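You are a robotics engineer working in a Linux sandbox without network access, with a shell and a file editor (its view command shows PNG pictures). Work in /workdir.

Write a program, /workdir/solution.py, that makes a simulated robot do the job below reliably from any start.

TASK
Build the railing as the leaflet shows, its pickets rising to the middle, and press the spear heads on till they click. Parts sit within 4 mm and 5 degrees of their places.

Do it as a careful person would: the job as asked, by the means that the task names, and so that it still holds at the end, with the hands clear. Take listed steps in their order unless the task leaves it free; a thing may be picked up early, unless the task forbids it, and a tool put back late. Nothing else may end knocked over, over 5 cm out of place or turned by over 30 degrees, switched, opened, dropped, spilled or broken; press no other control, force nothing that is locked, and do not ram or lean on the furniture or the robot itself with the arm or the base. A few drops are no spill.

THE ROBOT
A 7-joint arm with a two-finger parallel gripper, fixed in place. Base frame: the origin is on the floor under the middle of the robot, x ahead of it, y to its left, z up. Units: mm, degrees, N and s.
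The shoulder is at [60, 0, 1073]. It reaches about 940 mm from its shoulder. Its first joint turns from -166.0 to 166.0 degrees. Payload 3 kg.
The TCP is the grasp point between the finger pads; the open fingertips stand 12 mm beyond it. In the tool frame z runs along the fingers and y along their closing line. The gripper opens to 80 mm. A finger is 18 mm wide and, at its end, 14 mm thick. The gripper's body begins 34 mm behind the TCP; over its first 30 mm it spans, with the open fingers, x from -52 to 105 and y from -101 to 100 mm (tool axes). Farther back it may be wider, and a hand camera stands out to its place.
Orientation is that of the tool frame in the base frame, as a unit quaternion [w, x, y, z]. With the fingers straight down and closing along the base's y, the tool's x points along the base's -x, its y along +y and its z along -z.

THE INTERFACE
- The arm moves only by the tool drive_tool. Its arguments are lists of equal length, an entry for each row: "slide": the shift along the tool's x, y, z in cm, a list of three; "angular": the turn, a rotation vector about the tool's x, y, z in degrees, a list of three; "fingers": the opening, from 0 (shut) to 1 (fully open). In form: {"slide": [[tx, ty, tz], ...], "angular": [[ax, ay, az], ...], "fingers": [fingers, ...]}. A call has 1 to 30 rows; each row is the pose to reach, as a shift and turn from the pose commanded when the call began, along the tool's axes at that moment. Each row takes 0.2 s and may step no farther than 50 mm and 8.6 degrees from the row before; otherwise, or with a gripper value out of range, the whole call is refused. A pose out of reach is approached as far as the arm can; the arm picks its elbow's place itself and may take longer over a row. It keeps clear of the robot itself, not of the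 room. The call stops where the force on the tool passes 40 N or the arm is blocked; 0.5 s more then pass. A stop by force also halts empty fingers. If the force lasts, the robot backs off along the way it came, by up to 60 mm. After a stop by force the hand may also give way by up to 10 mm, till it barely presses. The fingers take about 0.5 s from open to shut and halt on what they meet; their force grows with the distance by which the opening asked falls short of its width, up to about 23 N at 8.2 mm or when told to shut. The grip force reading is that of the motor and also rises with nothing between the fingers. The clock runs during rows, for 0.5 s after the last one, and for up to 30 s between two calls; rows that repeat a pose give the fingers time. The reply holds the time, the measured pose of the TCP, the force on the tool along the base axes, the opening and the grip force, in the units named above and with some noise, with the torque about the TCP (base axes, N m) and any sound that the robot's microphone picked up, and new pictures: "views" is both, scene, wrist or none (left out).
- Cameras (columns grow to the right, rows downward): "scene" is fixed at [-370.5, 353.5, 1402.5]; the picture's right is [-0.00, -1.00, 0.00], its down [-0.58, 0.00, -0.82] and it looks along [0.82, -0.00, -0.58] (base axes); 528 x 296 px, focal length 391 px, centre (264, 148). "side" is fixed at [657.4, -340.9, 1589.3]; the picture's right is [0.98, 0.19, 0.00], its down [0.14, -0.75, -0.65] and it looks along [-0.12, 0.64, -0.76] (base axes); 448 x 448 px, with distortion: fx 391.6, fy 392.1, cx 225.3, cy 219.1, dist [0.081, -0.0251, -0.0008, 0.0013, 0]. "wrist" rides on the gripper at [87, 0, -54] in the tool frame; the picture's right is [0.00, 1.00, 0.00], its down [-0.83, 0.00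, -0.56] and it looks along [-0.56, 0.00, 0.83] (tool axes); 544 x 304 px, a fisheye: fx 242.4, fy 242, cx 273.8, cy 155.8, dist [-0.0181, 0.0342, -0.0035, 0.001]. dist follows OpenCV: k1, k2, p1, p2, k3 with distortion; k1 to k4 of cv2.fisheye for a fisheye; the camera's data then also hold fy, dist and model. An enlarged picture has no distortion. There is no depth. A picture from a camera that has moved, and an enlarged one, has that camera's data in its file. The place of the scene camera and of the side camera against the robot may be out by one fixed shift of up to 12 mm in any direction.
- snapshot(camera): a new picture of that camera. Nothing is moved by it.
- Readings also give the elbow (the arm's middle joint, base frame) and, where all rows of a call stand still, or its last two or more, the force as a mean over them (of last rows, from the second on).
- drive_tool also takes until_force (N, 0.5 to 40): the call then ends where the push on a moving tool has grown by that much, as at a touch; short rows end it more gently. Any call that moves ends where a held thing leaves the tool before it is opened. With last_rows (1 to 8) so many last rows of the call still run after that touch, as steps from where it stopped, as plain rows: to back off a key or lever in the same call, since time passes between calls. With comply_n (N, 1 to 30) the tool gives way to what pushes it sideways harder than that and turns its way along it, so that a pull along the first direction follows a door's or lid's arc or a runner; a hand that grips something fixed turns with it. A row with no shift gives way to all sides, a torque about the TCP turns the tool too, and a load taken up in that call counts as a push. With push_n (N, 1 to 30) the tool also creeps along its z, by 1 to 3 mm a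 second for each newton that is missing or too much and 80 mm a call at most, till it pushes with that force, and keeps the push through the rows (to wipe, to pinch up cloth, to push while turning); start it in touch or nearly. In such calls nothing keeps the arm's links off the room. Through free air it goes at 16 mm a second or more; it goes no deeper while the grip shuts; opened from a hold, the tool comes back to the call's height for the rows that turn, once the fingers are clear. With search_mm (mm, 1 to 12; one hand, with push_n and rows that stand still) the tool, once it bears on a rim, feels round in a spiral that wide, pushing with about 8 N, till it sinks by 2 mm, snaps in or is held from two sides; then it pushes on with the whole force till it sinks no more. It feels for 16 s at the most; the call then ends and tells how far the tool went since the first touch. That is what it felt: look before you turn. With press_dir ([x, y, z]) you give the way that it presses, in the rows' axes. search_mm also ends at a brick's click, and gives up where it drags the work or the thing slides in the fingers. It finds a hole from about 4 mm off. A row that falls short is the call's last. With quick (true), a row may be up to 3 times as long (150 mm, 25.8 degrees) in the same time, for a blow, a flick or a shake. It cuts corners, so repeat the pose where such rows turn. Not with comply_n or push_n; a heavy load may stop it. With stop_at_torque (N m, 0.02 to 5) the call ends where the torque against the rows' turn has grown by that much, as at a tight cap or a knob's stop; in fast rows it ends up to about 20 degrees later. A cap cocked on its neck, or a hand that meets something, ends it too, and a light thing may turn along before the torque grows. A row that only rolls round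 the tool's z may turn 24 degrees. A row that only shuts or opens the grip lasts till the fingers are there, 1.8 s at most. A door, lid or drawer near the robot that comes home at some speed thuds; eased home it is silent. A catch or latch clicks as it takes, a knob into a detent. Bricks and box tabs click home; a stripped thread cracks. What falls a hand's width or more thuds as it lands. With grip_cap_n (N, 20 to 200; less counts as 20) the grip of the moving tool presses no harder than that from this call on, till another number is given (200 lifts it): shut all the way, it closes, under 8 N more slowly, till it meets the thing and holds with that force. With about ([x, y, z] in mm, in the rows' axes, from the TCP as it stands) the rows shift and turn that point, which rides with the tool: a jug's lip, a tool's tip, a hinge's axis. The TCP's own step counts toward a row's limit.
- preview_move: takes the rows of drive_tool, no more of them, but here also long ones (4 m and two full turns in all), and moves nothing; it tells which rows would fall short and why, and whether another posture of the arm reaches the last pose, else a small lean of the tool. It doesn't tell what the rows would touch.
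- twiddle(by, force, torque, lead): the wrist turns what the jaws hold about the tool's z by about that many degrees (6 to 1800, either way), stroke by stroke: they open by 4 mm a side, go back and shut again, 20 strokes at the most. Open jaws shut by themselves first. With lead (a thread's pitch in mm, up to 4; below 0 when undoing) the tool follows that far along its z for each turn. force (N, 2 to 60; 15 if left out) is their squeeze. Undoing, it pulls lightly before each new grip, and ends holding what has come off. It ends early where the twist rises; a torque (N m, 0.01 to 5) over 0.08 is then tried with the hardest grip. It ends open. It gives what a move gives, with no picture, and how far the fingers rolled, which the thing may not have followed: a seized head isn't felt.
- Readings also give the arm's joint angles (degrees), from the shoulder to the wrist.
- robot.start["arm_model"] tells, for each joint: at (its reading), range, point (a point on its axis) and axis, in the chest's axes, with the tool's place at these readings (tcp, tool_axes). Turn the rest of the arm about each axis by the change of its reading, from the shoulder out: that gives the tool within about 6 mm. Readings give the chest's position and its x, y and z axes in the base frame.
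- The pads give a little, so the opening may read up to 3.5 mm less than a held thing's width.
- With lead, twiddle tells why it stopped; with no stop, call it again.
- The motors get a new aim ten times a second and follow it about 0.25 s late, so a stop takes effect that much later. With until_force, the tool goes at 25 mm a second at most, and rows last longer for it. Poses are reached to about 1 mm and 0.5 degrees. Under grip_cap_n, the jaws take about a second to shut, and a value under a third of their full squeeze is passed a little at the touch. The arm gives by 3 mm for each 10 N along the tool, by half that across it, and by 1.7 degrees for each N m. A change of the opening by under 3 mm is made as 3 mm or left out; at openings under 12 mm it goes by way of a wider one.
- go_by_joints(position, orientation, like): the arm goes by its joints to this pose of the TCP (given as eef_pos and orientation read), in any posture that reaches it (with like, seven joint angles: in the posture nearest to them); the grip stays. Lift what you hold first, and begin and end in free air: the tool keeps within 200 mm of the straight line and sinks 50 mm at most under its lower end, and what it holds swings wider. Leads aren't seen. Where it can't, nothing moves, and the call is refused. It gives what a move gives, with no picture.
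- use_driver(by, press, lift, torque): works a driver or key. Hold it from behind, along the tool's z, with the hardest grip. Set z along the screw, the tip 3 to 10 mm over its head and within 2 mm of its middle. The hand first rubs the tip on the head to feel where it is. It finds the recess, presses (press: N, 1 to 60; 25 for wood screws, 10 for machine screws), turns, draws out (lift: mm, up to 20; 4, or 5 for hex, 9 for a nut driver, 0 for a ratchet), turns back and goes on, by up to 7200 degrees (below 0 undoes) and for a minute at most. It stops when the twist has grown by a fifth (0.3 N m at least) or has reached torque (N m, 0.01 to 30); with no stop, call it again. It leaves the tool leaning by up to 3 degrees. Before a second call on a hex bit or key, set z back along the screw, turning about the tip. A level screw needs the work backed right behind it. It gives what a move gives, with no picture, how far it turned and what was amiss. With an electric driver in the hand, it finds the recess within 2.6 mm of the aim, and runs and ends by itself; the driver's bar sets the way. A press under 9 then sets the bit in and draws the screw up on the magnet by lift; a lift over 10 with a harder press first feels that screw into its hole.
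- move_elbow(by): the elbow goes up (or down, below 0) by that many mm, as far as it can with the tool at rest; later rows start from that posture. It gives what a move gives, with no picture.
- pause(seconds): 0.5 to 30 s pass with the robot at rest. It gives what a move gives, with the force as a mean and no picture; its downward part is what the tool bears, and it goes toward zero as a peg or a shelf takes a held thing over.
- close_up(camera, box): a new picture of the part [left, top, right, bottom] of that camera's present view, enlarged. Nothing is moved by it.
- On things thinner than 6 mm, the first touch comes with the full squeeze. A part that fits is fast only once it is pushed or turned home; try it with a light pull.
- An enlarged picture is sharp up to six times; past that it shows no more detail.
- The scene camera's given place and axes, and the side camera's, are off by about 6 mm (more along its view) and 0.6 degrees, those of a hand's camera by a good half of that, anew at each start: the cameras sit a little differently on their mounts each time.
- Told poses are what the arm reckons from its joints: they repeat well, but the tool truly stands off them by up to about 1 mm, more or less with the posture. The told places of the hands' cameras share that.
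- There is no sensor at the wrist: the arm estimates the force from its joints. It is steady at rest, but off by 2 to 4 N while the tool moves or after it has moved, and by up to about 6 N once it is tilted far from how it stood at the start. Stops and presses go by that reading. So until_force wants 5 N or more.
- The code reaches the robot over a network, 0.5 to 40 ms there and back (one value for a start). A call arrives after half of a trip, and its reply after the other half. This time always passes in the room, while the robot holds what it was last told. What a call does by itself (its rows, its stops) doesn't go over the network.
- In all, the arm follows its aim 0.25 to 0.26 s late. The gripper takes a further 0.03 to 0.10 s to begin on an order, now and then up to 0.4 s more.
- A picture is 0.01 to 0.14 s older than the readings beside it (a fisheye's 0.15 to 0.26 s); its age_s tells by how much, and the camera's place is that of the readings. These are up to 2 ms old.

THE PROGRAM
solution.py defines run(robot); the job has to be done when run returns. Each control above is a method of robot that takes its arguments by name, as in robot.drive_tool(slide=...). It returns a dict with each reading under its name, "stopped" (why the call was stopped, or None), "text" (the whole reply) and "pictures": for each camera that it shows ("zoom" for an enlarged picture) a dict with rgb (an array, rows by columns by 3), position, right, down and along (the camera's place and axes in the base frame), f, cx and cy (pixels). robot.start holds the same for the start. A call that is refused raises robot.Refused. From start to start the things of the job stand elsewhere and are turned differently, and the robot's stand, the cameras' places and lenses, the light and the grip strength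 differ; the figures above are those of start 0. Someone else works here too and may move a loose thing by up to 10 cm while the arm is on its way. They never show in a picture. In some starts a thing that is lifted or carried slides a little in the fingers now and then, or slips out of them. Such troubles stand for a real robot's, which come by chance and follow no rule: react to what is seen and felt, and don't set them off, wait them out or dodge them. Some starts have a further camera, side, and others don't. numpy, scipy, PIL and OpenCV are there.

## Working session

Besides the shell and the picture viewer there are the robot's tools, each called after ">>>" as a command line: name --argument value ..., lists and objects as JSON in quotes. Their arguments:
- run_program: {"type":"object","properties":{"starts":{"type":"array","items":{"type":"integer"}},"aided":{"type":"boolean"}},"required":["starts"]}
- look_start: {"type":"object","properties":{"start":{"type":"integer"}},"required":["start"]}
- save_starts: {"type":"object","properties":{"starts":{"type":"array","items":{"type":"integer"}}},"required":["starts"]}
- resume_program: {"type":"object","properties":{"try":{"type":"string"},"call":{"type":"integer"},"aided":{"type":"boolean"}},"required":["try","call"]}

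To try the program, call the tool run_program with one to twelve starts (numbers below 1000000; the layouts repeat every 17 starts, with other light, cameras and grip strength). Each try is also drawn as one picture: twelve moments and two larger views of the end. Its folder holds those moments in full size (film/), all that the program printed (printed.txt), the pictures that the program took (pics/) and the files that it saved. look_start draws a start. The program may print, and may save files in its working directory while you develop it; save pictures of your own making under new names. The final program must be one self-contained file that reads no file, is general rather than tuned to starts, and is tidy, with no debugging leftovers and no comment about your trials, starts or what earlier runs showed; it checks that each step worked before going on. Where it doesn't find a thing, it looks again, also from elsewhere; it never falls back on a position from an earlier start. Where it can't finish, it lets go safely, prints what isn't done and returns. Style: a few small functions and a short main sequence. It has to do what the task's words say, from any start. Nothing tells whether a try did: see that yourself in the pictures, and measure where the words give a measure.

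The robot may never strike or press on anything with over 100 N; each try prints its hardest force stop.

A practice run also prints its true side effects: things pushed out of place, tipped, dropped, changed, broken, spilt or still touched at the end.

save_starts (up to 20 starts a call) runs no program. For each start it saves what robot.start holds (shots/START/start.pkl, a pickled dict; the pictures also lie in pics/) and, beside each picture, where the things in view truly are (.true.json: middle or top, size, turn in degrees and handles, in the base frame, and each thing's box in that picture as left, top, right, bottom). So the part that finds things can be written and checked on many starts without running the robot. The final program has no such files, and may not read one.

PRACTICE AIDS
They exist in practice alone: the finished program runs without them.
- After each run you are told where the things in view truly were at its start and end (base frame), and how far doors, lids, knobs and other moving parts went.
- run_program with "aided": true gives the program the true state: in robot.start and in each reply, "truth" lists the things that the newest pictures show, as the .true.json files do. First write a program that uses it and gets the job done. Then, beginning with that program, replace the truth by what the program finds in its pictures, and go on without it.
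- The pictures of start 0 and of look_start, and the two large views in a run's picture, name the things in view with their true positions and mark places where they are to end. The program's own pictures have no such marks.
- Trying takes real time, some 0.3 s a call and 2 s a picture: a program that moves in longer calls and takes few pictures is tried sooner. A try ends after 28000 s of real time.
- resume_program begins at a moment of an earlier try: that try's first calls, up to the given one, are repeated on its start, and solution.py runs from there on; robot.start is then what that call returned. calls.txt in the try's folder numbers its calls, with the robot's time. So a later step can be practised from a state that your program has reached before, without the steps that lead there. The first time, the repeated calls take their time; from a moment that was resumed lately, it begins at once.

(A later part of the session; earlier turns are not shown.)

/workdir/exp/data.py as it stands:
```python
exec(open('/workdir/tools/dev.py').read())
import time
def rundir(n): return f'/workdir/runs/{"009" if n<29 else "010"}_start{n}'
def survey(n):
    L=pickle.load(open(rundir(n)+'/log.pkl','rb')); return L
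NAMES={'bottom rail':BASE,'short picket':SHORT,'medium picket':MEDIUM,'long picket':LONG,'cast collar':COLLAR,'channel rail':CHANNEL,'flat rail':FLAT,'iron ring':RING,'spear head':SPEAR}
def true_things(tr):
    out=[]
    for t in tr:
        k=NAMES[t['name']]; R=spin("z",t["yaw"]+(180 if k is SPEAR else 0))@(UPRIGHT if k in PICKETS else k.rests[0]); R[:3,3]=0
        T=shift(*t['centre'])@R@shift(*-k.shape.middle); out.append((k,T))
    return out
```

```bash
cd /workdir; cat src/40_chain.py src/45_plan.py src/50_arm.py src/55_survey.py
```

```text
# ---------------------------------------------------------------- kinematics

class Chain:
    """The arm's kinematics, for many postures at once."""

    def __init__(self, start):
        model = start["arm_model"]
        chest = pose(np.array(start["chest axes"]).T, start["chest position"])
        self.at = np.array(model["at"])
        self.low, self.high = np.array(model["range"]).T
        self.low[[1, 3]] = -40, 32        # neither leant back nor stretched out
        self.points = carry(chest, model["point"])
        self.axes = np.array(model["axis"]) @ chest[:3, :3].T
        self.axes /= length(self.axes)[:, None]
        self.twists = np.zeros((7, 4, 4))
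        self.twists[:, :3, :3] = np.cross(np.eye(3), self.axes[:, None])
        self.twists[:, :3, 3] = np.cross(self.points, self.axes)
        self.tool = chest @ pose(Rotation.from_matrix(np.array(model["tool_axes"]).T).as_matrix(), model["tcp"])
        self.shoulder = self.points[0]
        elbow, wrist, forearm, side = self.points[3], self.points[4], self.axes[4], self.axes[5]
        balls = ([(3, elbow + s * self.axes[3], 62) for s in (-45, 45)]
                 + [(4, wrist - back * forearm + out * side, radius) for back, out, radius in
                    ((300, 0, 62), (220, 0, 62), (175, 45, 52), (120, 80, 38), (65, 90, 42), (0, 65, 65))]
                 + [(5, wrist, 60)] + [(5, carry(self.tool, (0, 0, z)), 58) for z in (-237, -197)]
                 + [(6, carry(self.tool, (0, 0, -140)), 50), (6, carry(self.tool, (0, -60, -125)), 32)])
        self.ball_links, self.ball_centres, self.ball_radii = map(np.array, zip(*balls))

    def links(self, q):
        """How each link has moved from the model's posture."""
        angles = np.radians(q - self.at)[..., None, None]
        turns = np.eye(4) + np.sin(angles) * self.twists + (1 - np.cos(angles)) * (self.twists @ self.twists)
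        return np.stack(list(itertools.accumulate(turns.swapaxes(0, 1), np.matmul)), 1)

    def tools(self, q):
        return self.links(q)[:, -1] @ self.tool

    def balls(self, q):
        """The centres of balls that fill the arm from its elbow to its hand."""
        links = self.links(q)[:, self.ball_links]
        return np.einsum("njab,jb->nja", links[..., :3, :3], self.ball_centres) + links[..., :3, 3]

    def strain(self, q):
        """The awkwardness of postures (joints near their ends, elbow aside), and its gradient."""
        low, high = np.exp((self.low - q) / 12), np.exp((q - self.high) / 12)
        aside = q * np.array([0, 0, 1, 0, 0.1, 0, 0]) / 90 ** 2 * 0.3
        return (low + high + aside * q).sum(-1), (high - low) / 12 + 2 * aside

    def solve(self, goals, q, rounds=45, ease=1500.0):
        """Postures that reach the goal poses, found from the postures q, and which of them do."""
        q = np.array(q, float)
        for k in range(rounds):
            links = self.links(q)
            tool = links[:, -1] @ self.tool
            axes = np.einsum("njab,jb->nja", links[..., :3, :3], self.axes)
            points = np.einsum("njab,jb->nja", links[..., :3, :3], self.points) + links[..., :3, 3]
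            J = np.radians(np.concatenate([np.cross(axes, tool[:, None, :3, 3] - points), 200 * axes], 2))
            turn = Rotation.from_matrix(goals[:, :3, :3] @ tool[:, :3, :3].transpose(0, 2, 1)).as_rotvec()
            miss = np.c_[goals[:, :3, 3] - tool[:, :3, 3], 200 * turn]
            drift = -self.strain(q)[1] * ease * (k < rounds - 8)
            drift /= np.maximum(1, abs(drift).max(1, keepdims=True) / 4)
            damping = (0.002 + 0.003 * length(miss))[:, None, None] * np.eye(6)
            wanted = miss - np.einsum("nja,nj->na", J, drift)
            step = drift + (J @ np.linalg.solve(J.transpose(0, 2, 1) @ J + damping, wanted[..., None]))[..., 0]
            q = np.clip(q + step / np.maximum(1, abs(step).max(1, keepdims=True) / 20), self.low + 1, self.high - 1)
        return q, length(miss) < 0.5

    def seeds(self, goals):
        """For each goal, postures to search from: the wrist straight, or turned to either side."""
        bearing = heading((goals[:, :3, 3] - self.shoulder).T)
        found = []
        for swing, elbow, twist in ((0, 0, 0), (-20, 25, 100), (20, -25, -100)):
            q = np.tile([0.0, 20, elbow, 110, twist, 50, 0], (len(goals), 1))
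            q[:, 0] = bearing + swing
            off = self.tools(q)[:, :3, :3].transpose(0, 2, 1) @ goals[:, :3, :3]
            roll = np.degrees(np.arctan2(off[:, 1, 0] - off[:, 0, 1], off[:, 0, 0] + off[:, 1, 1]))
            middle = (self.low[6] + self.high[6]) / 2
            q[:, 6] = np.clip(middle + wrap(roll - middle), self.low[6] + 10, self.high[6] - 10)
            found.append(q)
        return np.stack(found, 1)


# ---------------------------------------------------------------- planning

class Room:
    """The space that the table, some things on it, the wall behind it and the cameras' poles leave to the arm."""

    def __init__(self, chain, table, things, poles):
        self.chain, self.table, self.top = chain, table, table.centre[2]
        clouds = [(carry(T, shape.skin), 10 * (shape is LEAFLET.shape)) for shape, T in things]
        clouds += [(np.linspace((*pole[:2], self.top), pole, 40), 70) for pole in poles]
        sides = [table.T @ turn @ shift(table.half[k % 2] + 50) for k, turn in enumerate(QUARTERS)]
        back = max(sides, key=lambda side: side[:3, 0] @ (table.centre - chain.shoulder))
        clouds += [(carry(back, np.mgrid[:1, -700:700:30, :700:30].reshape(3, -1).T), 15)]
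        self.points = np.vstack([points for points, _ in clouds])
        self.berths = np.concatenate([np.full(len(points), berth) for points, berth in clouds])
        self.tree, self.cells = KDTree(self.points), {}

    def lift(self, tool, opening, margin=0.0, held=None):
        """How far the hand, and what it holds (shape, pose in the tool), must be raised to be free from there up."""
        bodies = [(fingers(opening), tool, 1.3), (PALM, tool, 3.0), (FITTINGS, tool, 3.0)]
        cell = tuple(np.round(tool[:2, 3] / 50) * 50)
        if cell not in self.cells:
            around = length(self.points[:, :2] - cell) < 270
            self.cells[cell] = np.float32([*self.points[around].T, self.berths[around]])
        lift = 0.0
        for shape, T, least in bodies + ([(held[0], tool @ held[1], 0.0)] if held else []):
            corners, keep = carry(T, shape.corners), least + margin
            (x0, y0, z0), (x1, y1, _) = (corners.min(0) - keep).tolist(), (corners.max(0) + keep).tolist()
            x, y, z, berth = self.cells[cell]
            near = self.cells[cell][:, (z + berth > z0) & (x + berth > x0) & (x - berth < x1) & (y + berth > y0) & (y - berth < y1)]
            lift = max(lift, self.top - z0)
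            if near.size:
                lift = max(lift, shape.lift_over(carry(inverse(T), near[:3].T), T[2, :3], near[3] + keep))
        return lift

    def arm_gap(self, q):
        """How far the arm keeps off everything, its own stand included, in each posture."""
        centres = self.chain.balls(q)
        distance, nearest = self.tree.query(centres, distance_upper_bound=200)
        distance = np.minimum(distance - np.r_[self.berths, 0][nearest], centres[..., 2] - self.top)
        stand = length(centres[:, -5:, :2] - self.chain.shoulder[:2]).min(1) - 230
        return np.minimum((distance - self.chain.ball_radii).min(1), stand)

    def passable(self, a, b, opening, held):
        q = np.linspace(a, b, 2 + int(abs(b - a) @ (1, 1, 0.7, 0.7, 0.3, 0.4, 0.15) / 1.5))
        return self.arm_gap(q).min() > 2 and all(self.lift(tool, opening, 12, held) == 0 for tool in self.chain.tools(q))

    def raised(self, q):
        """Postures that hold the tool higher and higher, drawn in where it would be out of reach."""
        tool = self.chain.tools(q[None])[0]
        inward = (self.chain.shoulder - tool[:3, 3])[:2]
        postures = [q]
        for up in (60, 130, 210, 300, 400):
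            goals = np.array([shift(*inward / length(inward) * pull * up, up) @ tool for pull in (0, 0.2, 0.4, 0.7)])
            for ease in (0, 1500):
                found, reached = self.chain.solve(goals, [q] * 4, rounds=25, ease=ease)
                if reached.any():
                    postures.append(found[reached.argmax()])
                    break
        return postures

    def route(self, start, end, opening, held):
        """The postures of the lowest free way from start to end, or None."""
        columns = self.raised(start), self.raised(end)

        @cache
        def free(side, i):
            foot, q = columns[side][0], columns[side][i]
            return i == 0 or self.passable(foot + (q - foot) / 4, q, opening, held)

        for i, j in sorted(np.ndindex(*map(len, columns)), key=sum):
            if free(0, i) and free(1, j) and self.passable(columns[0][i], columns[1][j], opening, held):
                return [columns[0][i]] * (i > 0) + [columns[1][j]] * (j > 0) + [end]
        return None


class Place:
    """Where a thing is taken or left: on the table, or on the bottom rail and then in its axes.

    The thing comes down to it from rise above, and may be let go slack above it.
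    """

    def __init__(self, kind, T, rise=0.0, slack=2.0, base=None):
        self.kind, self.own, self.rise, self.slack, self.base = kind, T, rise, slack, base

    @property
    def T(self):
        return self.base.T @ self.own if self.base else self.own


Lane = namedtuple("Lane", "cost place grip hold top q")     # the hand comes down from top above place.T @ hold, in posture q


def lanes(room, place, grips):
    """For each of the grips that can be used at a place, the best way to come down there."""
    chain, kind, drafts = room.chain, place.kind, []
    for grip in grips:
        for hold in kind.turns @ grip.hold:
            tool = place.T @ hold
            low = room.lift(tool, grip.opening) if tool[2, 2] < 0.2 else np.inf
            if low <= place.slack:
                tight = sum(room.lift(shift(z=low) @ tool, grip.opening, margin) > 2 * margin for margin in (3, 8))
                top = max(place.rise + 45, 65, room.lift(tool, 80, 16, (kind.shape, inverse(hold))))
                drafts.append(Lane(grip.cost + low / 60 + tight / 3 + 3 * abs(tool[2, 1]), place, grip, hold, top, np.linspace(low, top, 3)))
    if not drafts:
        return {}
    goals = np.array([[shift(z=up) @ place.T @ lane.hold for up in lane.q] for lane in drafts]).repeat(3, 0)
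    q, works = chain.solve(goals[:, 0], chain.seeds(goals[::3, 0]).reshape(-1, 7))
    costs = np.where(works, 0.0, np.inf)
    for stop in range(3):
        live = np.isfinite(costs)
        if live.any():
            q[live], works = chain.solve(goals[live, stop], q[live], rounds=12, ease=0)
            gap = room.arm_gap(q[live])
            costs[live] += np.where(works & (gap > 8), chain.strain(q[live])[0] / 3 + 3 / np.maximum(gap, 8), np.inf)
    found = [lane._replace(cost=lane.cost + costs[3 * i + k], q=q[3 * i + k]) for i, lane in enumerate(drafts) for k in range(3)]
    return {lane.grip: lane for lane in sorted(found, key=lambda lane: -lane.cost) if np.isfinite(lane.cost)}


def halts(room, kind):
    """Places on the table, in easy reach and far from everything, where a thing can be left to be gripped anew."""
    grid = carry(room.table.T, np.mgrid[-800:800:25, -800:800:25, :1].reshape(3, -1).T)
    grid = grid[room.table.inset(grid) > 50] * (1, 1, 0) + (0, 0, room.top)
    effort = abs(length((grid - room.chain.shoulder)[:, :2]) - 560) / 3
    clutter, places = KDTree(thinned(room.points[:, :2], 8)), []
    for rest in kind.halts:
        T = pose(room.table.T[:3, :3]) @ shift(*-carry(rest, kind.shape.middle)[:2]) @ rest
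        covered = grid[:, None] + thinned(carry(T, kind.shape.skin) * (1, 1, 0), 25)
        space = np.minimum(clutter.query(covered[..., :2])[0], room.table.inset(covered)).min(1)
        merit = np.where(space > 25, np.minimum(space, 110) - effort, -np.inf)
        for _ in range(2):
            if merit.max() > -np.inf:
                places.append(Place(kind, shift(*grid[merit.argmax()]) @ T))
                merit[length(grid - grid[merit.argmax()]) < 200] = -np.inf
    return places


def by_way_of_halts(room, kind, grips, onward):
    """Adds to the lanes onward (one for each grip) those to halts from which they can be reached."""
    stops = [lanes(room, place, grips) for place in halts(room, kind)]
    onward = dict(onward)
    for stop in stops + stops:
        rest = min((lane.cost + onward[grip].cost for grip, lane in stop.items() if grip in onward), default=np.inf)
        for grip, lane in stop.items():
            if lane.cost + rest + 2 < (onward[grip].cost if grip in onward else np.inf):
                onward[grip] = lane._replace(cost=lane.cost + rest + 2)
    return onward


def viewpoints(room, points, things):
    """Up to three postures, the best first, from which the camera shows most of the points, each from another side."""
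    chain, middle = room.chain, (points.min(0) + points.max(0)) / 2
    focus = carry(LENS @ spin("x", 8), (0, 0, 190 + 0.7 * length(np.ptp(points, axis=0))))
    tools = [hand_pose(middle, bearing, tilt) @ shift(*-focus) for bearing in range(0, 360, 20) for tilt in (-15, 10, 25)]
    tools = np.array([tool for tool in tools if room.lift(tool, 80, 20) == 0]).reshape(-1, 4, 4)
    q, works = chain.solve(tools, chain.seeds(tools)[:, 0])
    eyes = (tools @ LENS)[:, :3, 3]
    sides = (eyes - middle) / length(eyes - middle)[:, None]
    shown = np.array([unhidden(eye, points, things).sum() for eye in eyes])
    shown = shown / shown.max(initial=1)
    merit = np.where(works & (room.arm_gap(q) > 20), shown - abs(sides[:, 2] - 0.65) - chain.strain(q)[0] / 3, -np.inf)
    found = []
    while len(found) < 3 and merit.max(initial=-np.inf) > -np.inf:
        found.append(q[merit.argmax()])
        merit[sides @ sides[merit.argmax()] > 0.8] = -np.inf
    return found


def design(base):
    """The leaflet's steps after the bottom rail, each as the places of its parts."""
    row = [(kind, x, SEAT + kind.shape.high[2]) for kind, x in zip((SHORT, MEDIUM, LONG, MEDIUM, SHORT), HOLES)]
    highest = SEAT + LONG.shape.high[2]
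    channel = BEAM + 50        # its underside, on the collars
    ring = channel + 4.7 + 25.5
    flat = ring + 25.5 + 2.5
    return [[Place(kind, shift(x, 0, SEAT), BEAM - SEAT, 12, base) for kind, x, _ in row],
            [Place(COLLAR, shift(x, 0, BEAM + 25), top - BEAM, top - BEAM - 18, base) for _, x, top in row[::2]],
            [Place(CHANNEL, shift(z=channel), highest - channel, 100, base)],
            [Place(RING, shift(x + PITCH / 2, 0, ring) @ spin("x", 90), max(top, next_top) - ring + 12, 45, base)
             for (_, x, top), (_, _, next_top) in zip(row, row[1:])],
            [Place(FLAT, shift(z=flat), highest - flat + 2.5, 45, base)],
            [Place(SPEAR, shift(x, 0, top - 19), 19, 0, base) for _, x, top in row]]


# ---------------------------------------------------------------- moving and looking

class Arm:
    """The robot, driven by tool poses. T is the pose commanded; the wrist camera's place corrects the readings."""

    def __init__(self, robot):
        self.robot, self.reply, self.chain = robot, robot.start, Chain(robot.start)
        self.lens, self.table_tint, self.bias, self.sounds = LENS, None, np.zeros(3), ""
        self.T, self.opening = self.measured, self.gap

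    @property
    def measured(self):
        w, x, y, z = self.reply["orientation"]
        return pose(Rotation.from_quat([x, y, z, w]).as_matrix(), self.reply["eef_pos"] + self.bias)

    @property
    def q(self):
        return np.array(self.reply["joint angles"])

    @property
    def gap(self):
        return self.reply["finger_gap"]

    def ended(self, reply, T):
        """Takes in the reply to a move towards T, and tells whether the tool got there."""
        self.reply, self.sounds = reply, self.sounds + str(reply.get("heard", ""))
        arrived = not reply["stopped"] and "out of reach" not in reply["text"]
        self.T = T if arrived else self.measured
        note_move(self, T)  #DEV
        return arrived

    def move(self, *poses, opening=None, step=30.0, rests=0, **options):
        """Drives the tool straight through the poses, step mm a row; tells whether it got there."""
        self.opening, path = self.opening if opening is None else opening, []
        for A, B in zip((self.T, *poses), poses):
            way = apart(A, B)
            count = int(max(length(way[:3]) / step, length(way[3:]) / 7)) + 1
            path += [A @ nudge(way * (k + 1) / count) for k in range(count)]
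        path += [(self.T, *poses)[-1]] * rests
        for first in range(0, len(path), 30):
            part = path[first:first + 30]
            rows = np.array([apart(self.T, T) for T in part])
            reply = self.robot.drive_tool(slide=(rows[:, :3] / 10).tolist(), angular=rows[:, 3:].tolist(),
                                          fingers=[min(1.0, self.opening / 80)] * len(rows), views="none", **options)
            if not self.ended(reply, part[-1]):
                return False
        return True

    def fingers(self, opening):
        if opening != self.opening:
            self.move(opening=opening, rests=3)

    def swing(self, q, tries=2):
        """Goes to the posture q by the joints, in hops that bow little, or else in rows; tells whether it got there."""
        way = np.linspace(self.q, q, 9)
        tools = self.chain.tools(way)
        bow = tools[:, :3, 3] - np.linspace(*tools[[0, -1], :3, 3], 9)
        if length(bow).max() > 90 or bow[:, 2].min() < -25:
            return self.swing(way[4]) and self.swing(q)
        x, y, z, w = Rotation.from_matrix(tools[-1, :3, :3]).as_quat()
        try:
            return self.ended(self.robot.go_by_joints(position=(tools[-1, :3, 3] - self.bias).tolist(),
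                                                      orientation=[w, x, y, z], like=q.tolist()), tools[-1])
        except self.robot.Refused:
            log('REFUSED', self.q, q)  #DEV
            return self.move(*tools[1:5], step=15) and (self.swing(q, tries - 1) if tries else self.move(*tools[5:], step=15))

    def look(self, points=None):
        """A view at rest, enlarged so far as still shows the points."""
        self.reply, camera = self.robot.pause(seconds=0.5), self.robot.start["pictures"]["wrist"]
        centre, height = np.array([camera["cx"], camera["cy"]]), camera["rgb"].shape[0]
        low, side = np.array([centre[0] - 0.41 * height, 0]), 0.82 * height
        if points is not None:
            rays = carry(inverse(self.T @ self.lens), points)
            aside = length(rays[:, :2])[:, None] + 1e-6
            pixels = rays[:, :2] / aside * np.arctan2(aside, rays[:, 2:]) * camera["f"]
            pixels = np.clip(pixels, -height / 2, height / 2) + centre
            side = np.clip(np.ptp(pixels, axis=0).max() + 10, 0.35 * height, height)
            low = (pixels.min(0) + pixels.max(0) - side) / 2
            low[1] = np.clip(low[1], 0, height - side)
        picture = self.robot.close_up(camera="wrist", box=[int(v) for v in (*low, *(low + side))])["pictures"]["zoom"]
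        view = View(picture, self.gap, self.lens, self.table_tint)
        self.T, self.bias = view.tool, view.tool[:3, 3] - self.reply["eef_pos"]
        note_view(self, view, picture)  #DEV
        return view


def work_point(arm):
    """A point near the middle of the work: where the scene camera looks, at about a table's height."""
    camera = arm.robot.start["pictures"]["scene"]
    eye, along = np.array(camera["position"]), np.array(camera["along"])
    return eye + along * (arm.chain.shoulder[2] - 330 - eye[2]) / along[2]


def lookouts(arm, turn=0.0):
    """Postures high over the table from which the camera covers it: a near row and a far row."""
    shoulder = arm.chain.shoulder
    ahead = heading(work_point(arm) - shoulder) + turn
    rows = [(420, a, 0, 0) for a in (-36, -18, 0, 18, 36)] + [(640, a, 38, 180) for a in (28, 9, -9, -28)]
    goals = np.array([hand_pose(carry(shift(*shoulder) @ spin("z", ahead + a), (r, 0, 150)), ahead + a, tilt, roll)
                      for r, a, tilt, roll in rows])
    return arm.chain.solve(goals, arm.chain.seeds(goals)[:, 0])[0]
```

```bash
cd /workdir; cat src/30_vision.py
```

```text
# ---------------------------------------------------------------- fitting shapes to pictures

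# For each shade of a colour: log(R/G), log(B/G) and log(G) against the table top's own, and how widely each scatters
COLOURS = {"table": [((0.0, 0.0, -0.1), (0.045, 0.045, 0.4))],
           "red": [((0.66, -0.29, -0.55), (0.11, 0.07, 0.45))],
           "brass": [((0.22, -0.58, 0.15), (0.045, 0.11, 0.5))],
           "wood": [((0.32, -0.41, 0.0), (0.045, 0.06, 0.35))],
           "paper": [((0.15, -0.2, 0.75), (0.07, 0.09, 0.25))],
           "iron": [((0.15, -0.14, -0.65), (0.06, 0.07, 0.4)), ((0.07, -0.06, -1.2), (0.07, 0.07, 0.2)),
                    ((0.115, -0.115, 0.15), (0.025, 0.025, 0.35))]}


def tints(rgb):
    r, g, b = np.log(cv2.GaussianBlur(rgb.astype(np.float32), (0, 0), 1.0) + 4).transpose(2, 0, 1)
    return np.dstack([r - g, b - g, g])


class View:
    """An undistorted picture from the wrist camera, with the tool's pose and opening at the time."""

    def __init__(self, picture, opening, lens=LENS, table_tint=None):
        axes = Rotation.from_matrix(np.array([picture[k] for k in ("right", "down", "along")]).T)
        self.tool = pose(axes.as_matrix(), picture["position"]) @ inverse(LENS)
        self.eye, self.opening, self.table_tint = self.tool @ lens, opening, table_tint
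        self.f, self.centre = picture["f"], np.array([picture["cx"], picture["cy"]]) - 0.5
        self.rgb, self.hand = picture["rgb"], [(fingers(round(opening)), self.tool), (PALM, self.tool)]
        self.size = np.array(self.rgb.shape[1::-1])
        self.lab = cv2.cvtColor(self.rgb.astype(np.float32) / 255, cv2.COLOR_RGB2Lab) * np.float32([1, 1.5, 1.5])

    @cached_property
    def colours(self):
        """For each colour, how likely each pixel is to be of it."""
        tint = tints(self.rgb) - self.table_tint
        odds = [sum(np.exp(-0.5 * np.sum(((tint - mean) / spread) ** 2, 2)) for mean, spread in np.float32(shades))
                for shades in COLOURS.values()]
        total = sum(odds) + 0.003
        return {name: np.float16(odd / total) for name, odd in zip(COLOURS, odds)}

    def detail(self):
        """The fine pattern of light and dark, outside the hand."""
        light = self.lab[..., 0]
        return np.tanh((cv2.GaussianBlur(light, (0, 0), 1.5) - cv2.GaussianBlur(light, (0, 0), 5)) / 1.5) * self.outside([])

    def project(self, points):
        """Pixels of points given in the camera's axes."""
        return points[..., :2] / np.maximum(points[..., 2:], 1) * self.f + self.centre

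    def pixels(self, T, points):
        return self.project(carry(inverse(self.eye) @ T, points))

    def holds(self, pixels, margin=4):
        return np.all((pixels > margin) & (pixels < self.size - margin), -1)

    def sample(self, image, pixels):
        column, row = np.moveaxis(np.clip(pixels.round(), 0, self.size - 1).astype(int), -1, 0)
        return np.float32(image[row, column])

    def open_to(self, T, points, others):
        """Which of the points are in the picture and behind nothing."""
        shown = self.holds(self.pixels(T, points))
        shown[shown] = unhidden(self.eye[:3, 3], carry(T, points[shown]), [*others, *self.hand])
        return shown

    def edges_of(self, shape, T, others=()):
        """The points on the shape's edges that this view shows, and the edges' directions there."""
        ray = carry(inverse(T), self.eye[:3, 3]) - shape.points
        ray /= length(ray)[:, None]
        one, other = np.sum(ray * shape.one, 1), np.sum(ray * shape.other, 1)
        shown = np.where(shape.sharp, np.maximum(one, other) > 0.02, one * other < 0)
        shown &= (abs(np.sum(ray * shape.ways, 1)) < 0.97) & self.holds(self.pixels(T, shape.points))
        shown &= shown.cumsum() % (1 + shown.sum() // 400) == 0
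        shown[shown] = self.open_to(T, shape.points[shown], [(shape, T), *others])
        return shape.points[shown], shape.ways[shown]

    def lines(self, C, points, ways):
        """Pixels and unit normals of edge points; C takes the points to the camera's axes."""
        pixels = self.project(carry(C, points))
        along = self.project(carry(C, points + 0.1 * ways)) - pixels
        return pixels, along[:, ::-1] * (1, -1) / length(along)[:, None]

    def nearest_edge(self, pixels, normals, reach):
        """How far along each normal the likeliest edge lies, and how clear it is (0 to 1)."""
        step = max(0.5, reach / 6)
        across = np.arange(-16, 17) * step
        along = np.array([-2, 0, 2])[:, None, None] * (normals[:, ::-1] * (1, -1))[:, None, None]
        grid = np.float32(pixels[:, None, None] + across[:, None] * normals[:, None, None] + along)
        grid = grid.reshape(len(pixels), -1, 2)
        colours = cv2.remap(self.lab, grid, None, cv2.INTER_LINEAR, borderMode=cv2.BORDER_REPLICATE)
        colours = sum(np.split(colours, 3, axis=1)) / 3
        colours = cv2.GaussianBlur(colours, (7, 1), max(0.8, 0.9 / step))
        strength = length(np.gradient(colours, axis=1)) / min(step, 1)
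        clear = strength / (strength + 1.0)
        peak = (strength >= np.roll(strength, 1, 1)) & (strength > np.roll(strength, -1, 1))
        best = (peak * clear ** 2 * np.exp(-0.5 * (across / reach) ** 2))[:, 1:-1].argmax(1) + 1
        a, b, c = (strength[np.arange(len(best)), best + k] for k in (-1, 0, 1))
        offset = across[best] + step * np.clip(0.5 * (a - c) / np.minimum(a - 2 * b + c, -1e-6), -1, 1)
        return offset, b ** 2 / (b ** 2 + 0.8 ** 2)

    @cached_property
    def grain(self):
        """Per pixel, the cosine and sine of twice the direction across the edge there."""
        gy, gx = np.gradient(cv2.GaussianBlur(self.lab, (0, 0), 1.2), axis=(0, 1))
        xx, yy, xy = (gx * gx).sum(2), (gy * gy).sum(2), (gx * gy).sum(2)
        return np.float16(cv2.GaussianBlur(np.dstack([xx - yy, 2 * xy]) / (xx + yy + 0.7)[..., None], (0, 0), 2.0))

    def match(self, T, points, ways, shifts):
        """For each shift of T, how many of the points lie on an edge that runs their way."""
        C = inverse(self.eye) @ T
        nx, ny = self.lines(C, points, ways)[1].T
        pixels = self.project(carry(C, points) + (shifts @ self.eye[:3, :3])[:, None])
        return np.sum(self.sample(self.grain, pixels) * np.c_[nx * nx - ny * ny, 2 * nx * ny], (1, 2))

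    def outside(self, things):
        """A mask of the pixels that show none of the things, nor the hand."""
        mask = np.ones(self.rgb.shape[:2], np.float32)
        for shape, T in [*things, *self.hand]:
            for solid in shape.solids:
                corners = carry(inverse(self.eye) @ T, solid)
                if corners[:, 2].min() > 10:
                    cv2.fillConvexPoly(mask, cv2.convexHull(self.project(corners).round().astype(np.int32)), 0)
        return cv2.erode(mask, np.ones((5, 5)))

    def weighted(self, colour, mask):
        return np.dstack([self.colours[colour] * mask, mask])

    def flattened(self, image, origin, cell, size):
        """The image as it lies on a level square of cells, the first of them at origin."""
        C = inverse(self.eye) @ shift(*origin)
        lens = np.array([[self.f, 0, self.centre[0]], [0, self.f, self.centre[1]], [0, 0, 1]])
        warp = lens @ (C[:3, [0, 1, 3]] * (cell, cell, 1))
        return cv2.warpPerspective(image, warp, (size, size), flags=cv2.INTER_LINEAR | cv2.WARP_INVERSE_MAP)


def unhidden(eye, points, things):
    """Which of the points can be seen from the eye past the things (shape, pose)."""
    shown = np.ones(len(points), bool)
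    if not len(points):
        return shown
    middle = points.mean(0)
    sight, spread = middle - eye, length(points - middle).max()
    centres = np.array([T[:3, :3] @ shape.middle + T[:3, 3] for shape, T in things]).reshape(-1, 3) - eye
    along = np.clip(centres @ sight / (sight @ sight), 0, 1)
    for (shape, T), aside in zip(things, length(centres - along[:, None] * sight)):
        if aside > shape.radius + spread:
            continue
        origin, ends = (eye - T[:3, 3]) @ T[:3, :3], (points - T[:3, 3]) @ T[:3, :3]
        near = shown & np.all((np.minimum(ends, origin) < shape.high) & (np.maximum(ends, origin) > shape.low), 1)
        if near.any():
            shown[near] = ~shape.hides(origin, ends[near])
    return shown


def settle(pairs, cameras, spread, reaches):
    """Finds the numbers x that lay edge points on the pictures' edges.

    pairs holds (view, points, ways); cameras(x) gives, for each pair, the pose of its points in the
    camera; spread is how far each number is likely to be from 0. Returns x and the share of the
    points that then lie on an edge.
    """
    x, spread = np.zeros(len(spread)), np.asarray(spread, float)
    for reach in reaches:
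        here = cameras(x)
        moved = [cameras(x + 0.01 * e) for e in np.eye(len(x))]
        slopes, misses, clears, reach_px = [], [], [], []
        for i, (view, points, ways) in enumerate(pairs):
            pixels, normals = view.lines(here[i], points, ways)
            reach_px.append(np.full(len(points), max(1.0, reach * view.f / carry(here[i], points)[:, 2].mean())))
            miss, clear = view.nearest_edge(pixels, normals, reach_px[-1][0])
            slopes.append(np.array([np.sum((view.project(carry(m[i], points)) - pixels) * normals, 1) / 0.01
                                    for m in moved]).T)
            misses.append(miss)
            clears.append(clear)
        slope, miss, clear, reach_px = map(np.concatenate, (slopes, misses, clears, reach_px))
        change = np.zeros(len(x))
        for _ in range(5):
            rest = (miss - slope @ change) / reach_px
            weight = clear / (1 + 2 * rest ** 2) ** 2 / (2 * reach_px) ** 2
            change = np.linalg.solve(slope.T @ (slope * weight[:, None]) + np.diag(spread ** -2),
                                     slope.T @ (weight * miss) - x / spread ** 2)
        x += change
    return x, np.mean(clear * (abs(rest) < 1))


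def shown_edges(views, shape, T, others):
    pairs = [(view, *view.edges_of(shape, T, others)) for view in views]
    return [pair for pair in pairs if len(pair[1]) > 8]


def fit(views, kind, T, frame, spread, others, reach=1.5):
    """The pose near T whose edges fit the views, and how well they and its colour do (0 to 1).

    spread is how far T may be off, as a nudge in the axes of frame.
    """
    support, own = 0.0, inverse(frame) @ T
    for reaches in (np.geomspace(reach, 1, 2 + int(reach)), (0.7, 0.5, 0.4, 0.4)):
        pairs = shown_edges(views, kind.shape, frame @ own, others)
        if not pairs:
            return T, 0.0
        eyes = [inverse(view.eye) @ frame for view, _, _ in pairs]
        x, support = settle(pairs, lambda x: eyes @ (nudge(x) @ own), spread, reaches)
        own = nudge(x) @ own
    T, core = frame @ own, kind.shape.core[:200]
    colour = np.concatenate([view.sample(view.colours[kind.colour], view.pixels(T, core[view.open_to(T, core, others)]))
                             for view in views])
    return T, support * min(1.0, (colour.sum() + 1) / (len(colour) + 3) / 0.5)


def search(views, kind, T, frame, span, others, least=0, trust=0.07):
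    """Like fit, for a thing that may be off by as much as span; a pose far from T has to fit better by trust."""
    radii = length(carry(inverse(frame) @ T, kind.shape.corners)[:, CROSSWISE]).max(0)
    strides = max(2.0, kind.shape.step) * np.r_[1, 1, 1, np.degrees(1.5 / radii)]
    steps = [np.arange(-n, n + 1) * stride for n, stride in zip(span // strides, strides)]
    shifts = np.array(list(itertools.product(*steps[:3]))) @ frame[:3, :3].T
    found = []
    for turn in itertools.product(*steps[3:]):
        U = frame @ nudge((0, 0, 0, *turn)) @ inverse(frame) @ T
        pairs = shown_edges(views, kind.shape, U, others)
        score = sum((view.match(U, points, ways, shifts) for view, points, ways in pairs), np.zeros(len(shifts)))
        found.append((score.max() / (20 + sum(len(pair[1]) for pair in pairs)), shift(*shifts[score.argmax()]) @ U))
    starts = [T] + [U for _, U in sorted(found, key=lambda entry: -entry[0])[:2]]
    kept, *moved = (fit(views, kind, U, frame, np.clip(span, least, 3), others) for U in starts)
    best = max(moved, key=lambda entry: entry[1])
    T, support = best if best[1] > kept[1] + trust else kept
    if kind is COLLAR:
        return fit(views, kind, turned_by_hole(views, T, others), frame, np.clip(span, least, 3), others)
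    return T, support


def turned_by_hole(views, T, others):
    """A collar's pose, turned about its axis till its square hole lies where the views show it."""
    shape = COLLAR.shape
    hole = length(shape.points[:, :2]) < 9.5

    def score(U):
        shown = [(view, view.open_to(U, shape.points[hole], [(shape, U), *others])) for view in views]
        return sum(view.match(U, shape.points[hole][mask], shape.ways[hole][mask], np.zeros((1, 3)))[0] for view, mask in shown)

    return max((T @ spin("z", yaw) for yaw in sorted(np.arange(-45, 45, 1.5), key=abs)), key=score)


def shifted_by_rims(view, T, others):
    """The channel rail's pose, shifted across till its colour ends at both its rims."""
    rims = np.array([(x, y, 8.2) for x in range(-150, 151, 3) for y in (-12, 12)])
    rims = rims[view.open_to(T, rims, others)]

    def score(U):
        return sum(np.sign(inward) * view.sample(view.colours["red"], view.pixels(U, rims * (1, 1 - inward / 12, 1))).sum()
                   for inward in (-1.2, -0.8, -0.4, 0.4, 0.8, 1.2))

    return max((T @ shift(y=y) for y in sorted(np.arange(-35, 36) / 10, key=abs)), key=score)


def level(T, kind):
    """The level frame at the middle of a thing, headed along its length or, if that is upright, its x axis."""
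    along = T[:3, np.argmax(kind.shape.high - kind.shape.low)]
    return shift(*carry(T, kind.shape.middle)) @ spin("z", heading(along if abs(along[2]) < 0.7 else T[:3, 0]))


def colour_map(views, pictures, origin, cell, size):
    """The views' common word on a level square; pictures hold (value x weight, weight) for each."""
    total = sum(view.flattened(picture, origin, cell, size) for view, picture in zip(views, pictures))
    return total[..., 0] / (total[..., 1] + 0.3)


def spot(views, masks, kind, rest, centre, radius):
    """Scores and poses in which a thing resting so, within radius of centre, would fill a patch of its colour."""
    shape, cell = kind.shape, 2 * max(kind.shape.step, 2)
    rest = shift(*-carry(rest, shape.middle)[:2]) @ rest
    core, halo = (carry(rest, points[points[:, 1] < 50] if kind is LEAFLET else points) for points in (shape.core, shape.halo))
    core, halo = (points[abs(points[:, 2] - 26) < 25][:100] for points in (core, halo))
    probes, weights = np.vstack([core, halo]), [1 / len(core)] * len(core) + [-0.8 / len(halo)] * len(halo)
    size, pad = int(2 * radius / cell), int(length(probes[:, :2]).max() / cell) + 2
    corner = centre - (radius, radius, 0)
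    pictures = [view.weighted(kind.colour, mask) for view, mask in zip(views, masks)]
    layers = {k: colour_map(views, pictures, corner + np.array([-pad, -pad, k]) * cell, cell, size + 2 * pad)
              for k in set(np.round(probes[:, 2] / cell))}
    best, yaws = np.zeros((size, size), np.float32), np.zeros((size, size))
    for yaw in np.arange(0, 360 if kind in POINTED else 180, np.degrees(1.5 / pad)):
        score = np.zeros_like(best)
        for (i, j, k), weight in zip(np.round(carry(spin("z", yaw), probes) / cell).astype(int), weights):
            score = cv2.scaleAdd(layers[k][pad + j:pad + j + size, pad + i:pad + i + size], weight, score)
        yaws[score > best] = yaw
        best = np.maximum(best, score)
    peaks = np.argwhere((best > 0.2) & (best == cv2.dilate(best, np.ones((7, 7)))))
    return [(best[j, i], shift(*(corner + (i * cell, j * cell, 0))) @ spin("z", yaws[j, i]) @ rest) for j, i in peaks]


def betters(places, scores):
    """For each of the places, how many in the same square of the table have a higher score."""
    squares = places[:, :2] // 80 @ (1, 1000)
    order, counts = np.lexsort((-scores, squares)), np.zeros(len(scores))
    counts[order] = np.arange(len(order)) - np.searchsorted(squares[order], squares[order])
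    return counts


def tumble(views, masks, kind, centre, radius):
    """Poses, best first, in which a thing in any attitude, within radius of centre, would fill a space of its colour."""
    shape, rng, cell, corner = kind.shape, np.random.default_rng(0), 3.5, centre - (radius, radius, 0)
    pictures = [view.weighted(kind.colour, mask) for view, mask in zip(views, masks)]
    space = np.array([np.float16(colour_map(views, pictures, corner + (0, 0, cell * k), cell, int(2 * radius / cell)) ** 2)
                      for k in range(72)]).T
    space[:, :, [0, -1]] = 0
    probes = np.float32(np.vstack([shape.core[:50], shape.halo[:50]]) - shape.middle)

    def scores(turns, places):
        cells = (probes @ np.float32(turns.as_matrix()).transpose(0, 2, 1) + np.float32(places[:, None] - corner)) / cell
        filled = space[tuple(np.clip(cells + 0.5, 0, np.array(space.shape) - 1).astype(np.int16).T)]
        return filled[:50].mean(0, float) - 0.8 * filled[50:].mean(0, float) + np.minimum(cells[:, :50, 2].min(1), 0) / 4

    seeds = np.argwhere(space >= 0.3 * space.max())
    seeds = seeds[betters(cell * seeds, space[tuple(seeds.T)]) < 500]
    turns = Rotation.from_quat(rng.normal(size=(12000, 4)))
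    places = corner + cell * rng.choice(seeds, len(turns)) - turns.apply(rng.choice(probes[:50], len(turns)))
    best = scores(turns, places)
    for stride in np.geomspace(10, 1, 120):
        keep = np.argsort(betters(places, best) / 1500 - best)[:max(300, int(len(best) * 0.96))]
        turns, places, best = turns[keep], places[keep], best[keep]
        reach = stride * rng.uniform(size=(len(best), 1))
        new_turns = turns * Rotation.from_rotvec(rng.normal(size=places.shape) * reach / length(shape.core.std(0)[CROSSWISE]))
        new_places = places + rng.normal(size=places.shape) * reach
        new = scores(new_turns, new_places)
        better = new > best
        turns[better], places[better], best[better] = new_turns[better], new_places[better], new[better]
    order = np.argsort(betters(places, best) / 100 - best)
    return [pose(turns[i].as_matrix(), places[i]) @ shift(*-shape.middle) for i in order]
```

```bash
cd /workdir; cat src/35_table.py; cat exp/p1.py
```

```text
# ---------------------------------------------------------------- the table and what is on it

SEEN, SURE = 0.4, 0.6        # a fit better than this is taken for the thing, and than this ends the search
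STOCK = {LEAFLET: 1, STAND: 1, SHORT: 2, MEDIUM: 2, LONG: 1, CHANNEL: 1, FLAT: 1, RING: 4, CRADLES: 1, TRESTLE: 1,
         COLLAR: 3, SPEAR: 5}


class Thing:
    """Something on the table; unpacks as its shape and its pose."""

    def __init__(self, kind, T, place=None, doubtful=False):
        self.kind, self.T, self.place, self.doubtful = kind, T, place, doubtful

    def __iter__(self):
        return iter((self.kind.shape, self.T))

    @property
    def middle(self):
        return carry(self.T, self.kind.shape.middle)

    @property
    def corners(self):
        return carry(self.T, self.kind.shape.corners)


class Table:
    """The table top as the views show it round a point near its middle: height, tint and outline."""

    def __init__(self, views, near):
        heights = near[2] + np.arange(-150, 151, 5)
        details = {view: view.detail() for view in views[:5]}
        self.centre = max((np.array([*near[:2], z]) for z in heights), key=lambda at: self.accord(details, at))
        patch = np.concatenate([view.flattened(np.dstack([tints(view.rgb), view.outside([])]), self.centre - (200, 200, 0), 5, 80)
                                for view in views]).reshape(-1, 4)
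        self.tint = np.median(patch[patch[:, 3] == 1, :3], 0)
        for view in views:
            view.table_tint = self.tint
        origin, cell, size = self.centre - (1000, 1000, 0), 5, 400
        top = colour_map(views, [view.weighted("table", view.outside([])) for view in views], origin, cell, size) > 0.5
        _, patches, stats, _ = cv2.connectedComponentsWithStats(cv2.morphologyEx(np.uint8(top), cv2.MORPH_OPEN, np.ones((3, 3))))
        middle, sides, angle = cv2.minAreaRect(cv2.findNonZero(np.uint8(patches == 1 + stats[1:, 4].argmax())))
        self.T, self.half = shift(*origin) @ shift(*np.array(middle) * cell) @ spin("z", angle), np.array(sides) * cell / 2

    @staticmethod
    def accord(details, centre):
        """How well the details of some views agree on what lies in the level plane through centre."""
        layers = np.array([view.flattened(detail, centre - (400, 400, 0), 4, 200) for view, detail in details.items()])
        return np.sum(layers.sum(0) ** 2) / (np.sum(layers ** 2) + 1e-6)

    def mask(self, view):
        """The pixels of a view that have the table top behind them."""
        top = carry(self.T, np.mgrid[-1:1:40j, -1:1:40j, :1].reshape(3, -1).T * (*self.half - 10, 0))
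        top = carry(inverse(view.eye), top + (0, 0, self.centre[2] - self.T[2, 3]))
        outline = cv2.convexHull(view.project(top[top[:, 2] > 50]).round().astype(np.int32))
        return cv2.fillConvexPoly(np.zeros(view.size[::-1], np.float32), outline, 1)

    def inset(self, points):
        """How far within the table's outline the points lie."""
        return np.min(self.half - abs(carry(inverse(self.T), points)[..., :2]), -1)


def lens_by_pads(views):
    """The camera's pose in the tool's axes, shifted so that it sees the finger pads where they are."""
    pairs = [(view, *pad_edges(view.opening)) for view in views]
    shifts = np.array(list(itertools.product(np.arange(-14, 15.0), repeat=3)))
    score = np.hstack([sum(view.match(view.tool, points, ways, part @ view.tool[:3, :3].T) for view, points, ways in pairs)
                       for part in np.split(shifts, 29)])
    seen = inverse(LENS) @ shift(*shifts[score.argmax()])
    x, _ = settle(pairs, lambda x: [seen @ shift(*x)] * len(pairs), (2, 2, 2), (1, 0.7, 0.5, 0.3, 0.3))
    return inverse(seen @ shift(*x))


def lens_by_rail(views, lens, T):
    """The camera's pose, turned so that the views agree on the bottom rail near T; that rail; how well they do."""
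    pairs = shown_edges(views, BASE.shape, T, [])
    tools = np.array([inverse(view.tool) @ T for view, _, _ in pairs])
    x, support = settle(pairs, lambda x: inverse(lens) @ nudge(x[:6]) @ tools @ nudge((*x[6:9], 0, 0, x[9])),
                        (0.03, 0.03, 0.03, 0.5, 0.5, 0.5, 20, 20, 20, 5), (10, 8, 6, 4, 3, 2, 1.5, 1, 1, 0.7, 0.7, 0.5))
    return inverse(nudge(x[:6])) @ lens, T @ nudge((*x[6:9], 0, 0, x[9])), support


def clash(kind, T, things, share=0.15):
    """Whether a thing at T would stand where one of the things is."""
    core = carry(T, kind.shape.core[:200])
    return any(np.mean(shape.gap(carry(inverse(U), core)) < 0) > share for shape, U in things)


def masks_for(views, table, kind, things):
    """For each view, the pixels over the table that show neither a thing's outline nor one that looks like a kind."""
    alike = [thing for thing in things if kind.colour in (thing.kind.colour, "wood") or thing.kind is LEAFLET
             or (kind.colour, thing.kind.colour) == ("brass", "wood")]
    outlines = [cv2.morphologyEx(cv2.dilate(view.outside(things), np.ones((5, 5))), cv2.MORPH_GRADIENT, np.ones((5, 5))) for view in views]
    return [view.outside(alike) * table.mask(view) * (1 - outline) for view, outline in zip(views, outlines)]


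def guesses(views, table, kind, rests, things):
    """Rough poses, best first, of things of a kind that rest on the table."""
    masks = masks_for(views, table, kind, things)
    spots = [entry for rest in rests for entry in spot(views, masks, kind, rest, table.centre, 650)]
    return [T for _, T in sorted(spots, key=lambda entry: -entry[0]) if table.inset(level(T, kind)[:3, 3]) > 0]


def measure(views, kind, T, things, play, sliding=False):
    """The pose of a thing that rests within play of T, or if sliding further along its length, and how well it fits."""
    seeing = [view for view in views if view.holds(view.pixels(T, kind.shape.middle), -50)]
    lengthwise, turn = max(play, min(50, sliding * kind.shape.radius / 1.6)), min(15, np.degrees(2 * play / kind.shape.radius))
    span = np.array([lengthwise, play, 0.3, 0.1, 0.1, turn])
    return search(seeing, kind, T, level(T, kind), span, things, trust=-0.05 if sliding else 0.07)


def both_ways(kind, T):
    """A pose on the table and, for a thing with two unlike ends, the same turned end for end."""
    frame = level(T, kind)
    return [T, frame @ spin("z", 180) @ inverse(frame) @ T][:1 + (kind in POINTED)]


def least_support(kind):
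    return 0.25 if kind.colour in ("wood", "paper") else SEEN


def resting(views, table, kind, rests, things, count):
    """Fits (pose, support) of things of a kind that rest on the table, till count of them are sure."""
    fits, tried, solid = [], 0, [thing for thing in things if thing.kind.colour != "wood"]
    for T in guesses(views, table, kind, rests, things):
        sure = [(kind.shape, U) for U, support in fits if support > SURE]
        if tried < 2 * (count + len(rests)) and len(sure) < count and not clash(kind, T, solid + sure):
            tried += 1
            for U in both_ways(kind, T):
                if kind is not LEAFLET or U[:2, 1] @ (U - views[0].eye)[:2, 3] > 0:        # the leaflet faces the robot
                    fits.append(measure(views, kind, U, things, max(6.0, 4 * kind.shape.step), sliding=True))
    return fits


def refits(views, kind, T, things):
    """Fits (pose, support) of a thing in any attitude whose place and long axis are roughly those of T."""
    shape, fits = kind.shape, []
    long = (shape.high - shape.low == max(shape.high - shape.low)) & (kind is not RING)
    span = np.r_[np.where(long, min(24, shape.radius / 3), 4), np.where(long, 45, 0)]
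    seeing = [view for view in views if view.holds(view.pixels(T, shape.middle), -50)]
    frames = [T @ shift(*shape.middle) @ spin("x", angle) for angle in range(0, 360, 15)]
    for frame in [max(frames, key=lambda frame: frame[2, 2])] if long[0] else frames[::12][:1 + (kind in POINTED)]:
        T = fit(seeing, kind, frame @ shift(*-shape.middle), frame, (5, 5, 5, 10, 10, 10), things, 5)[0]
        T, support = search(seeing, kind, T, T @ shift(*shape.middle), span, things, least=3, trust=0)
        shown = sum(view.open_to(T, shape.core[:100], things).mean() for view in seeing)
        fits.append((T, support * min(1.0, shown)))
    return fits


def askew(views, table, kind, things, count, centre, radius):
    """Fits of things of a kind in any attitude, as after a fall, within radius of centre, till count of them are sure."""
    rough, fits, sure = [], [], 0
    for T in tumble(views, masks_for(views, table, kind, things), kind, centre, radius):
        if len(rough) < (3 if sure >= count else 8) and not clash(kind, T, [*things, *rough], 0.3):
            rough.append((kind.shape, T))
            fits += refits(views, kind, T, things)
            sure += fits[-1][1] > SURE
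    return fits


def find(views, table, kind, things, count, fallen):
    """Up to count more things of a kind: as they were laid out, or if fallen in any way."""
    rests = kind.rests if fallen else [] if kind in PICKETS else kind.rests[:1]
    fits = resting(views, table, kind, rests, things, count) if rests else []
    log('find', kind.name, count, np.array([support for _, support in fits]))  #DEV
    fits = [(T, support, support > SURE and kind not in PICKETS) for T, support in fits]
    if fallen and kind in GRIPS and sum(support > SURE + 0.1 and sure for _, support, sure in fits) < count:
        fits += [(T, support - 0.04, False) for T, support in askew(views, table, kind, things, count, table.centre, 650)]
        log('askew', kind.name, np.array([support for _, support, _ in fits]))  #DEV
    found, solid = [], [thing for thing in things if thing.kind.colour != "wood"]
    for T, support, sure in sorted(fits, key=lambda entry: -entry[1]):
        if support > least_support(kind) and len(found) < count and not clash(kind, T, solid + found):
            found.append(Thing(kind, T, doubtful=fallen and kind in GRIPS and not sure))
            log('  found', kind.name, support, sure, carry(T, kind.shape.middle), np.degrees(np.arccos(T[2, 2] * .99999)), truly(kind, T))  #DEV
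    return found


def pickets_in(stand, views, things):
    """The missing pickets that are in their stand, with the lengths that go best with the tips shown."""
    wanted = [kind for kind in PICKETS for _ in range(missing(kind, things))]
    slots = [stand.T @ shift(x, 0, 5) for x in SLOTS]
    fits = [fit(views, SHORT, T, T, (2, 2, 0.3, 0.5, 0.5, 1), things, 3) for T in slots
            if not clash(SHORT, T, [thing for thing in things if thing is not stand])]
    poses = [T for T, support in sorted(fits, key=lambda entry: -entry[1]) if support > SEEN][:len(wanted)]
    marks = [np.cumsum([tip_shown(views, kind, T, things) - 0.5 for kind in PICKETS]) for T in poses]
    log('slots', np.array([support for _, support in fits]), np.array(marks))  #DEV
    kinds = max(itertools.permutations(wanted, len(poses)),
                key=lambda kinds: sum(mark[PICKETS.index(kind)] for mark, kind in zip(marks, kinds)))
    return [Thing(kind, T) for kind, T in zip(kinds, poses)]


def tip_shown(views, kind, T, things):
    """The share of the edges of a picket's last 19 mm that the views show."""
    shown, count = 0.0, 3
    for view, points, ways in shown_edges(views, kind.shape, T, things):
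        tip = points[:, 2] > kind.shape.high[2] - 19
        if tip.any():
            miss, clear = view.nearest_edge(*view.lines(inverse(view.eye) @ T, points[tip], ways[tip]), 1.5)
            shown, count = shown + clear @ (abs(miss) < 1.5), count + tip.sum()
    return shown / count


def missing(kind, things):
    return STOCK[kind] - sum(thing.kind is kind for thing in things)


def take_stock(views, table, things, fallen):
    """Adds to the things those that are missing and that the views show; if fallen, in any attitude."""
    for kind in STOCK:
        if kind is PICKETS[0]:
            things += [found for stand in things if stand.kind is STAND for found in pickets_in(stand, views, things)]
        if missing(kind, things):
            things += find(views, table, kind, things, missing(kind, things), fallen)


def first_sight(views, pad_views, near):
    """The camera's true pose in the hand, the table and the bottom rail, or None without that rail."""
    lens = lens_by_pads(pad_views)
    for view in views:
        view.eye = view.tool @ lens
    table = Table(views, near)
    for T in guesses(views, table, BASE, BASE.rests, [])[:5]:
        T = search(views, BASE, T, level(T, BASE), np.array([14, 6, 14, 0.1, 0.1, 1.5]), [])[0]
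        true_lens, T, support = lens_by_rail(views, lens, T)
        log('rail', [support])  #DEV
        if support > 0.6:
            for view in views:
                view.eye = view.tool @ true_lens
            table.centre[2] = T[2, 3]
            return true_lens, table, Thing(BASE, T)
    return None


exec(open('/workdir/exp/data.py').read())
def log(*a): pass
class Tb(Table):
    def __init__(s,T,half,centre): s.T,s.half,s.centre=T,half,centre
def scene(n):
    inv,*tb=pickle.load(open(f'/workdir/tmp/inv{n}.pkl','rb')); st=pickle.load(open(f'/workdir/shots/{n}/start.pkl','rb'))
    things=[Thing(KINDS[k],T) for k,T in inv]
    for t in things:
        if t.kind is LEAFLET and t.T[:2,1]@t.T[:2,3]<0: t.T=level(t.T,LEAFLET)@spin('z',180)@inverse(level(t.T,LEAFLET))@t.T
    return Chain(st),Tb(*tb),things,[p['position'] for k,p in st['pictures'].items() if k!='wrist']
def desc(l,room):
    tool=l.place.T@l.hold; low=room.lift(tool,l.grip.opening)
    return f"t{np.degrees(np.arccos(-tool[2,2]))*(-1 if tool[2,0]>0 else 1):.0f} c{l.cost:.1f} lo{low:.0f}"
def simulate(chain,tb,things,poles,say=print):
    base=things[0]; steps=design(base); ok=True
    R=lambda *w: Room(chain,tb,[t for t in things if t not in w],poles)
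    at=lambda t: Place(t.kind,t.T,30*(t.kind in PICKETS))
    q=chain.at; ghosts=[]
    for step in steps:
        ghosts+=[(p.kind.shape,p.T) for p in step]; kind=step[0].kind
        for t in [t for t in things if t.kind is kind and kind not in PICKETS]:
            fut=Room(chain,tb,[o for o in things if o is not t and o.kind not in PICKETS]+ghosts,poles)
            if not lanes(fut,at(t),GRIPS[kind]):
                picks=lanes(R(t),at(t),GRIPS[kind]); fut=Room(chain,tb,[o for o in things]+ghosts,poles)
                plans=[(picks[g].cost+l.cost,picks[g],l) for h in halts(fut,kind) for g,l in lanes(fut,h,list(picks)).items()]
                if plans: c,a,b=min(plans,key=lambda e:e[0]); say('  stage',kind.name,desc(a,R(t)),desc(b,R(t))); t.T=b.place.T
                else: say('  cannot stage',kind.name,len(picks))
    for step in steps:
        line=''; todo=sorted(step,key=lambda p:-length(p.T[:2,3]-chain.shoulder[:2])); n=0
        while todo:
            place=todo[0]; n+=1
            kind=place.kind; puts=lanes(R(),place,GRIPS[kind]); loose=[t for t in things if t.kind is kind and not t.place]
            picks={t:lanes(R(t),at(t),list(puts)) for t in loose}
            plans=[(l.cost+puts[g].cost,t,l,puts[g]) for t in loose for g,l in picks[t].items()]
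            if not plans:
                picks={t:lanes(R(t),at(t),GRIPS[kind]) for t in loose}
                on=by_way_of_halts(R(),kind,GRIPS[kind],puts)
                plans=[(l.cost+on[g].cost,t,l,on[g]) for t in loose for g,l in picks[t].items() if g in on]
            if not plans or n>15:
                line+=f' [FAIL puts {len(puts)} picks {[len(p) for p in picks.values()]} r {[round(length(t.middle[:2]-chain.shoulder[:2])) for t in loose]}]'
                loose[0].T=place.T; loose[0].place=place; todo.pop(0); ok=False; continue
            c,t,a,b=min(plans,key=lambda e:e[0])
            w1=R().route(q,a.q,80,None); w2=R(t).route(a.q,b.q,round(a.grip.width),(kind.shape,inverse(a.hold)))
            line+=f' |g{GRIPS[kind].index(a.grip)} {desc(a,R(t))}>{desc(b,R(t))}'+('' if w1 else ' NOWAY1')+('' if w2 else ' NOWAY2'); q=b.q
            t.T=b.place.T
            if b.place is place: t.place=place; todo.pop(0)
            else: line+=' HALT'
        say(kind.name[-6:],line)
    return ok
if __name__=='__main__':
  for n in eval(sys.argv[1]):
    t0=time.time(); print('== layout',n); simulate(*scene(n),lambda *a:print(*a,flush=True)); print(round(time.time()-t0),'s')
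```

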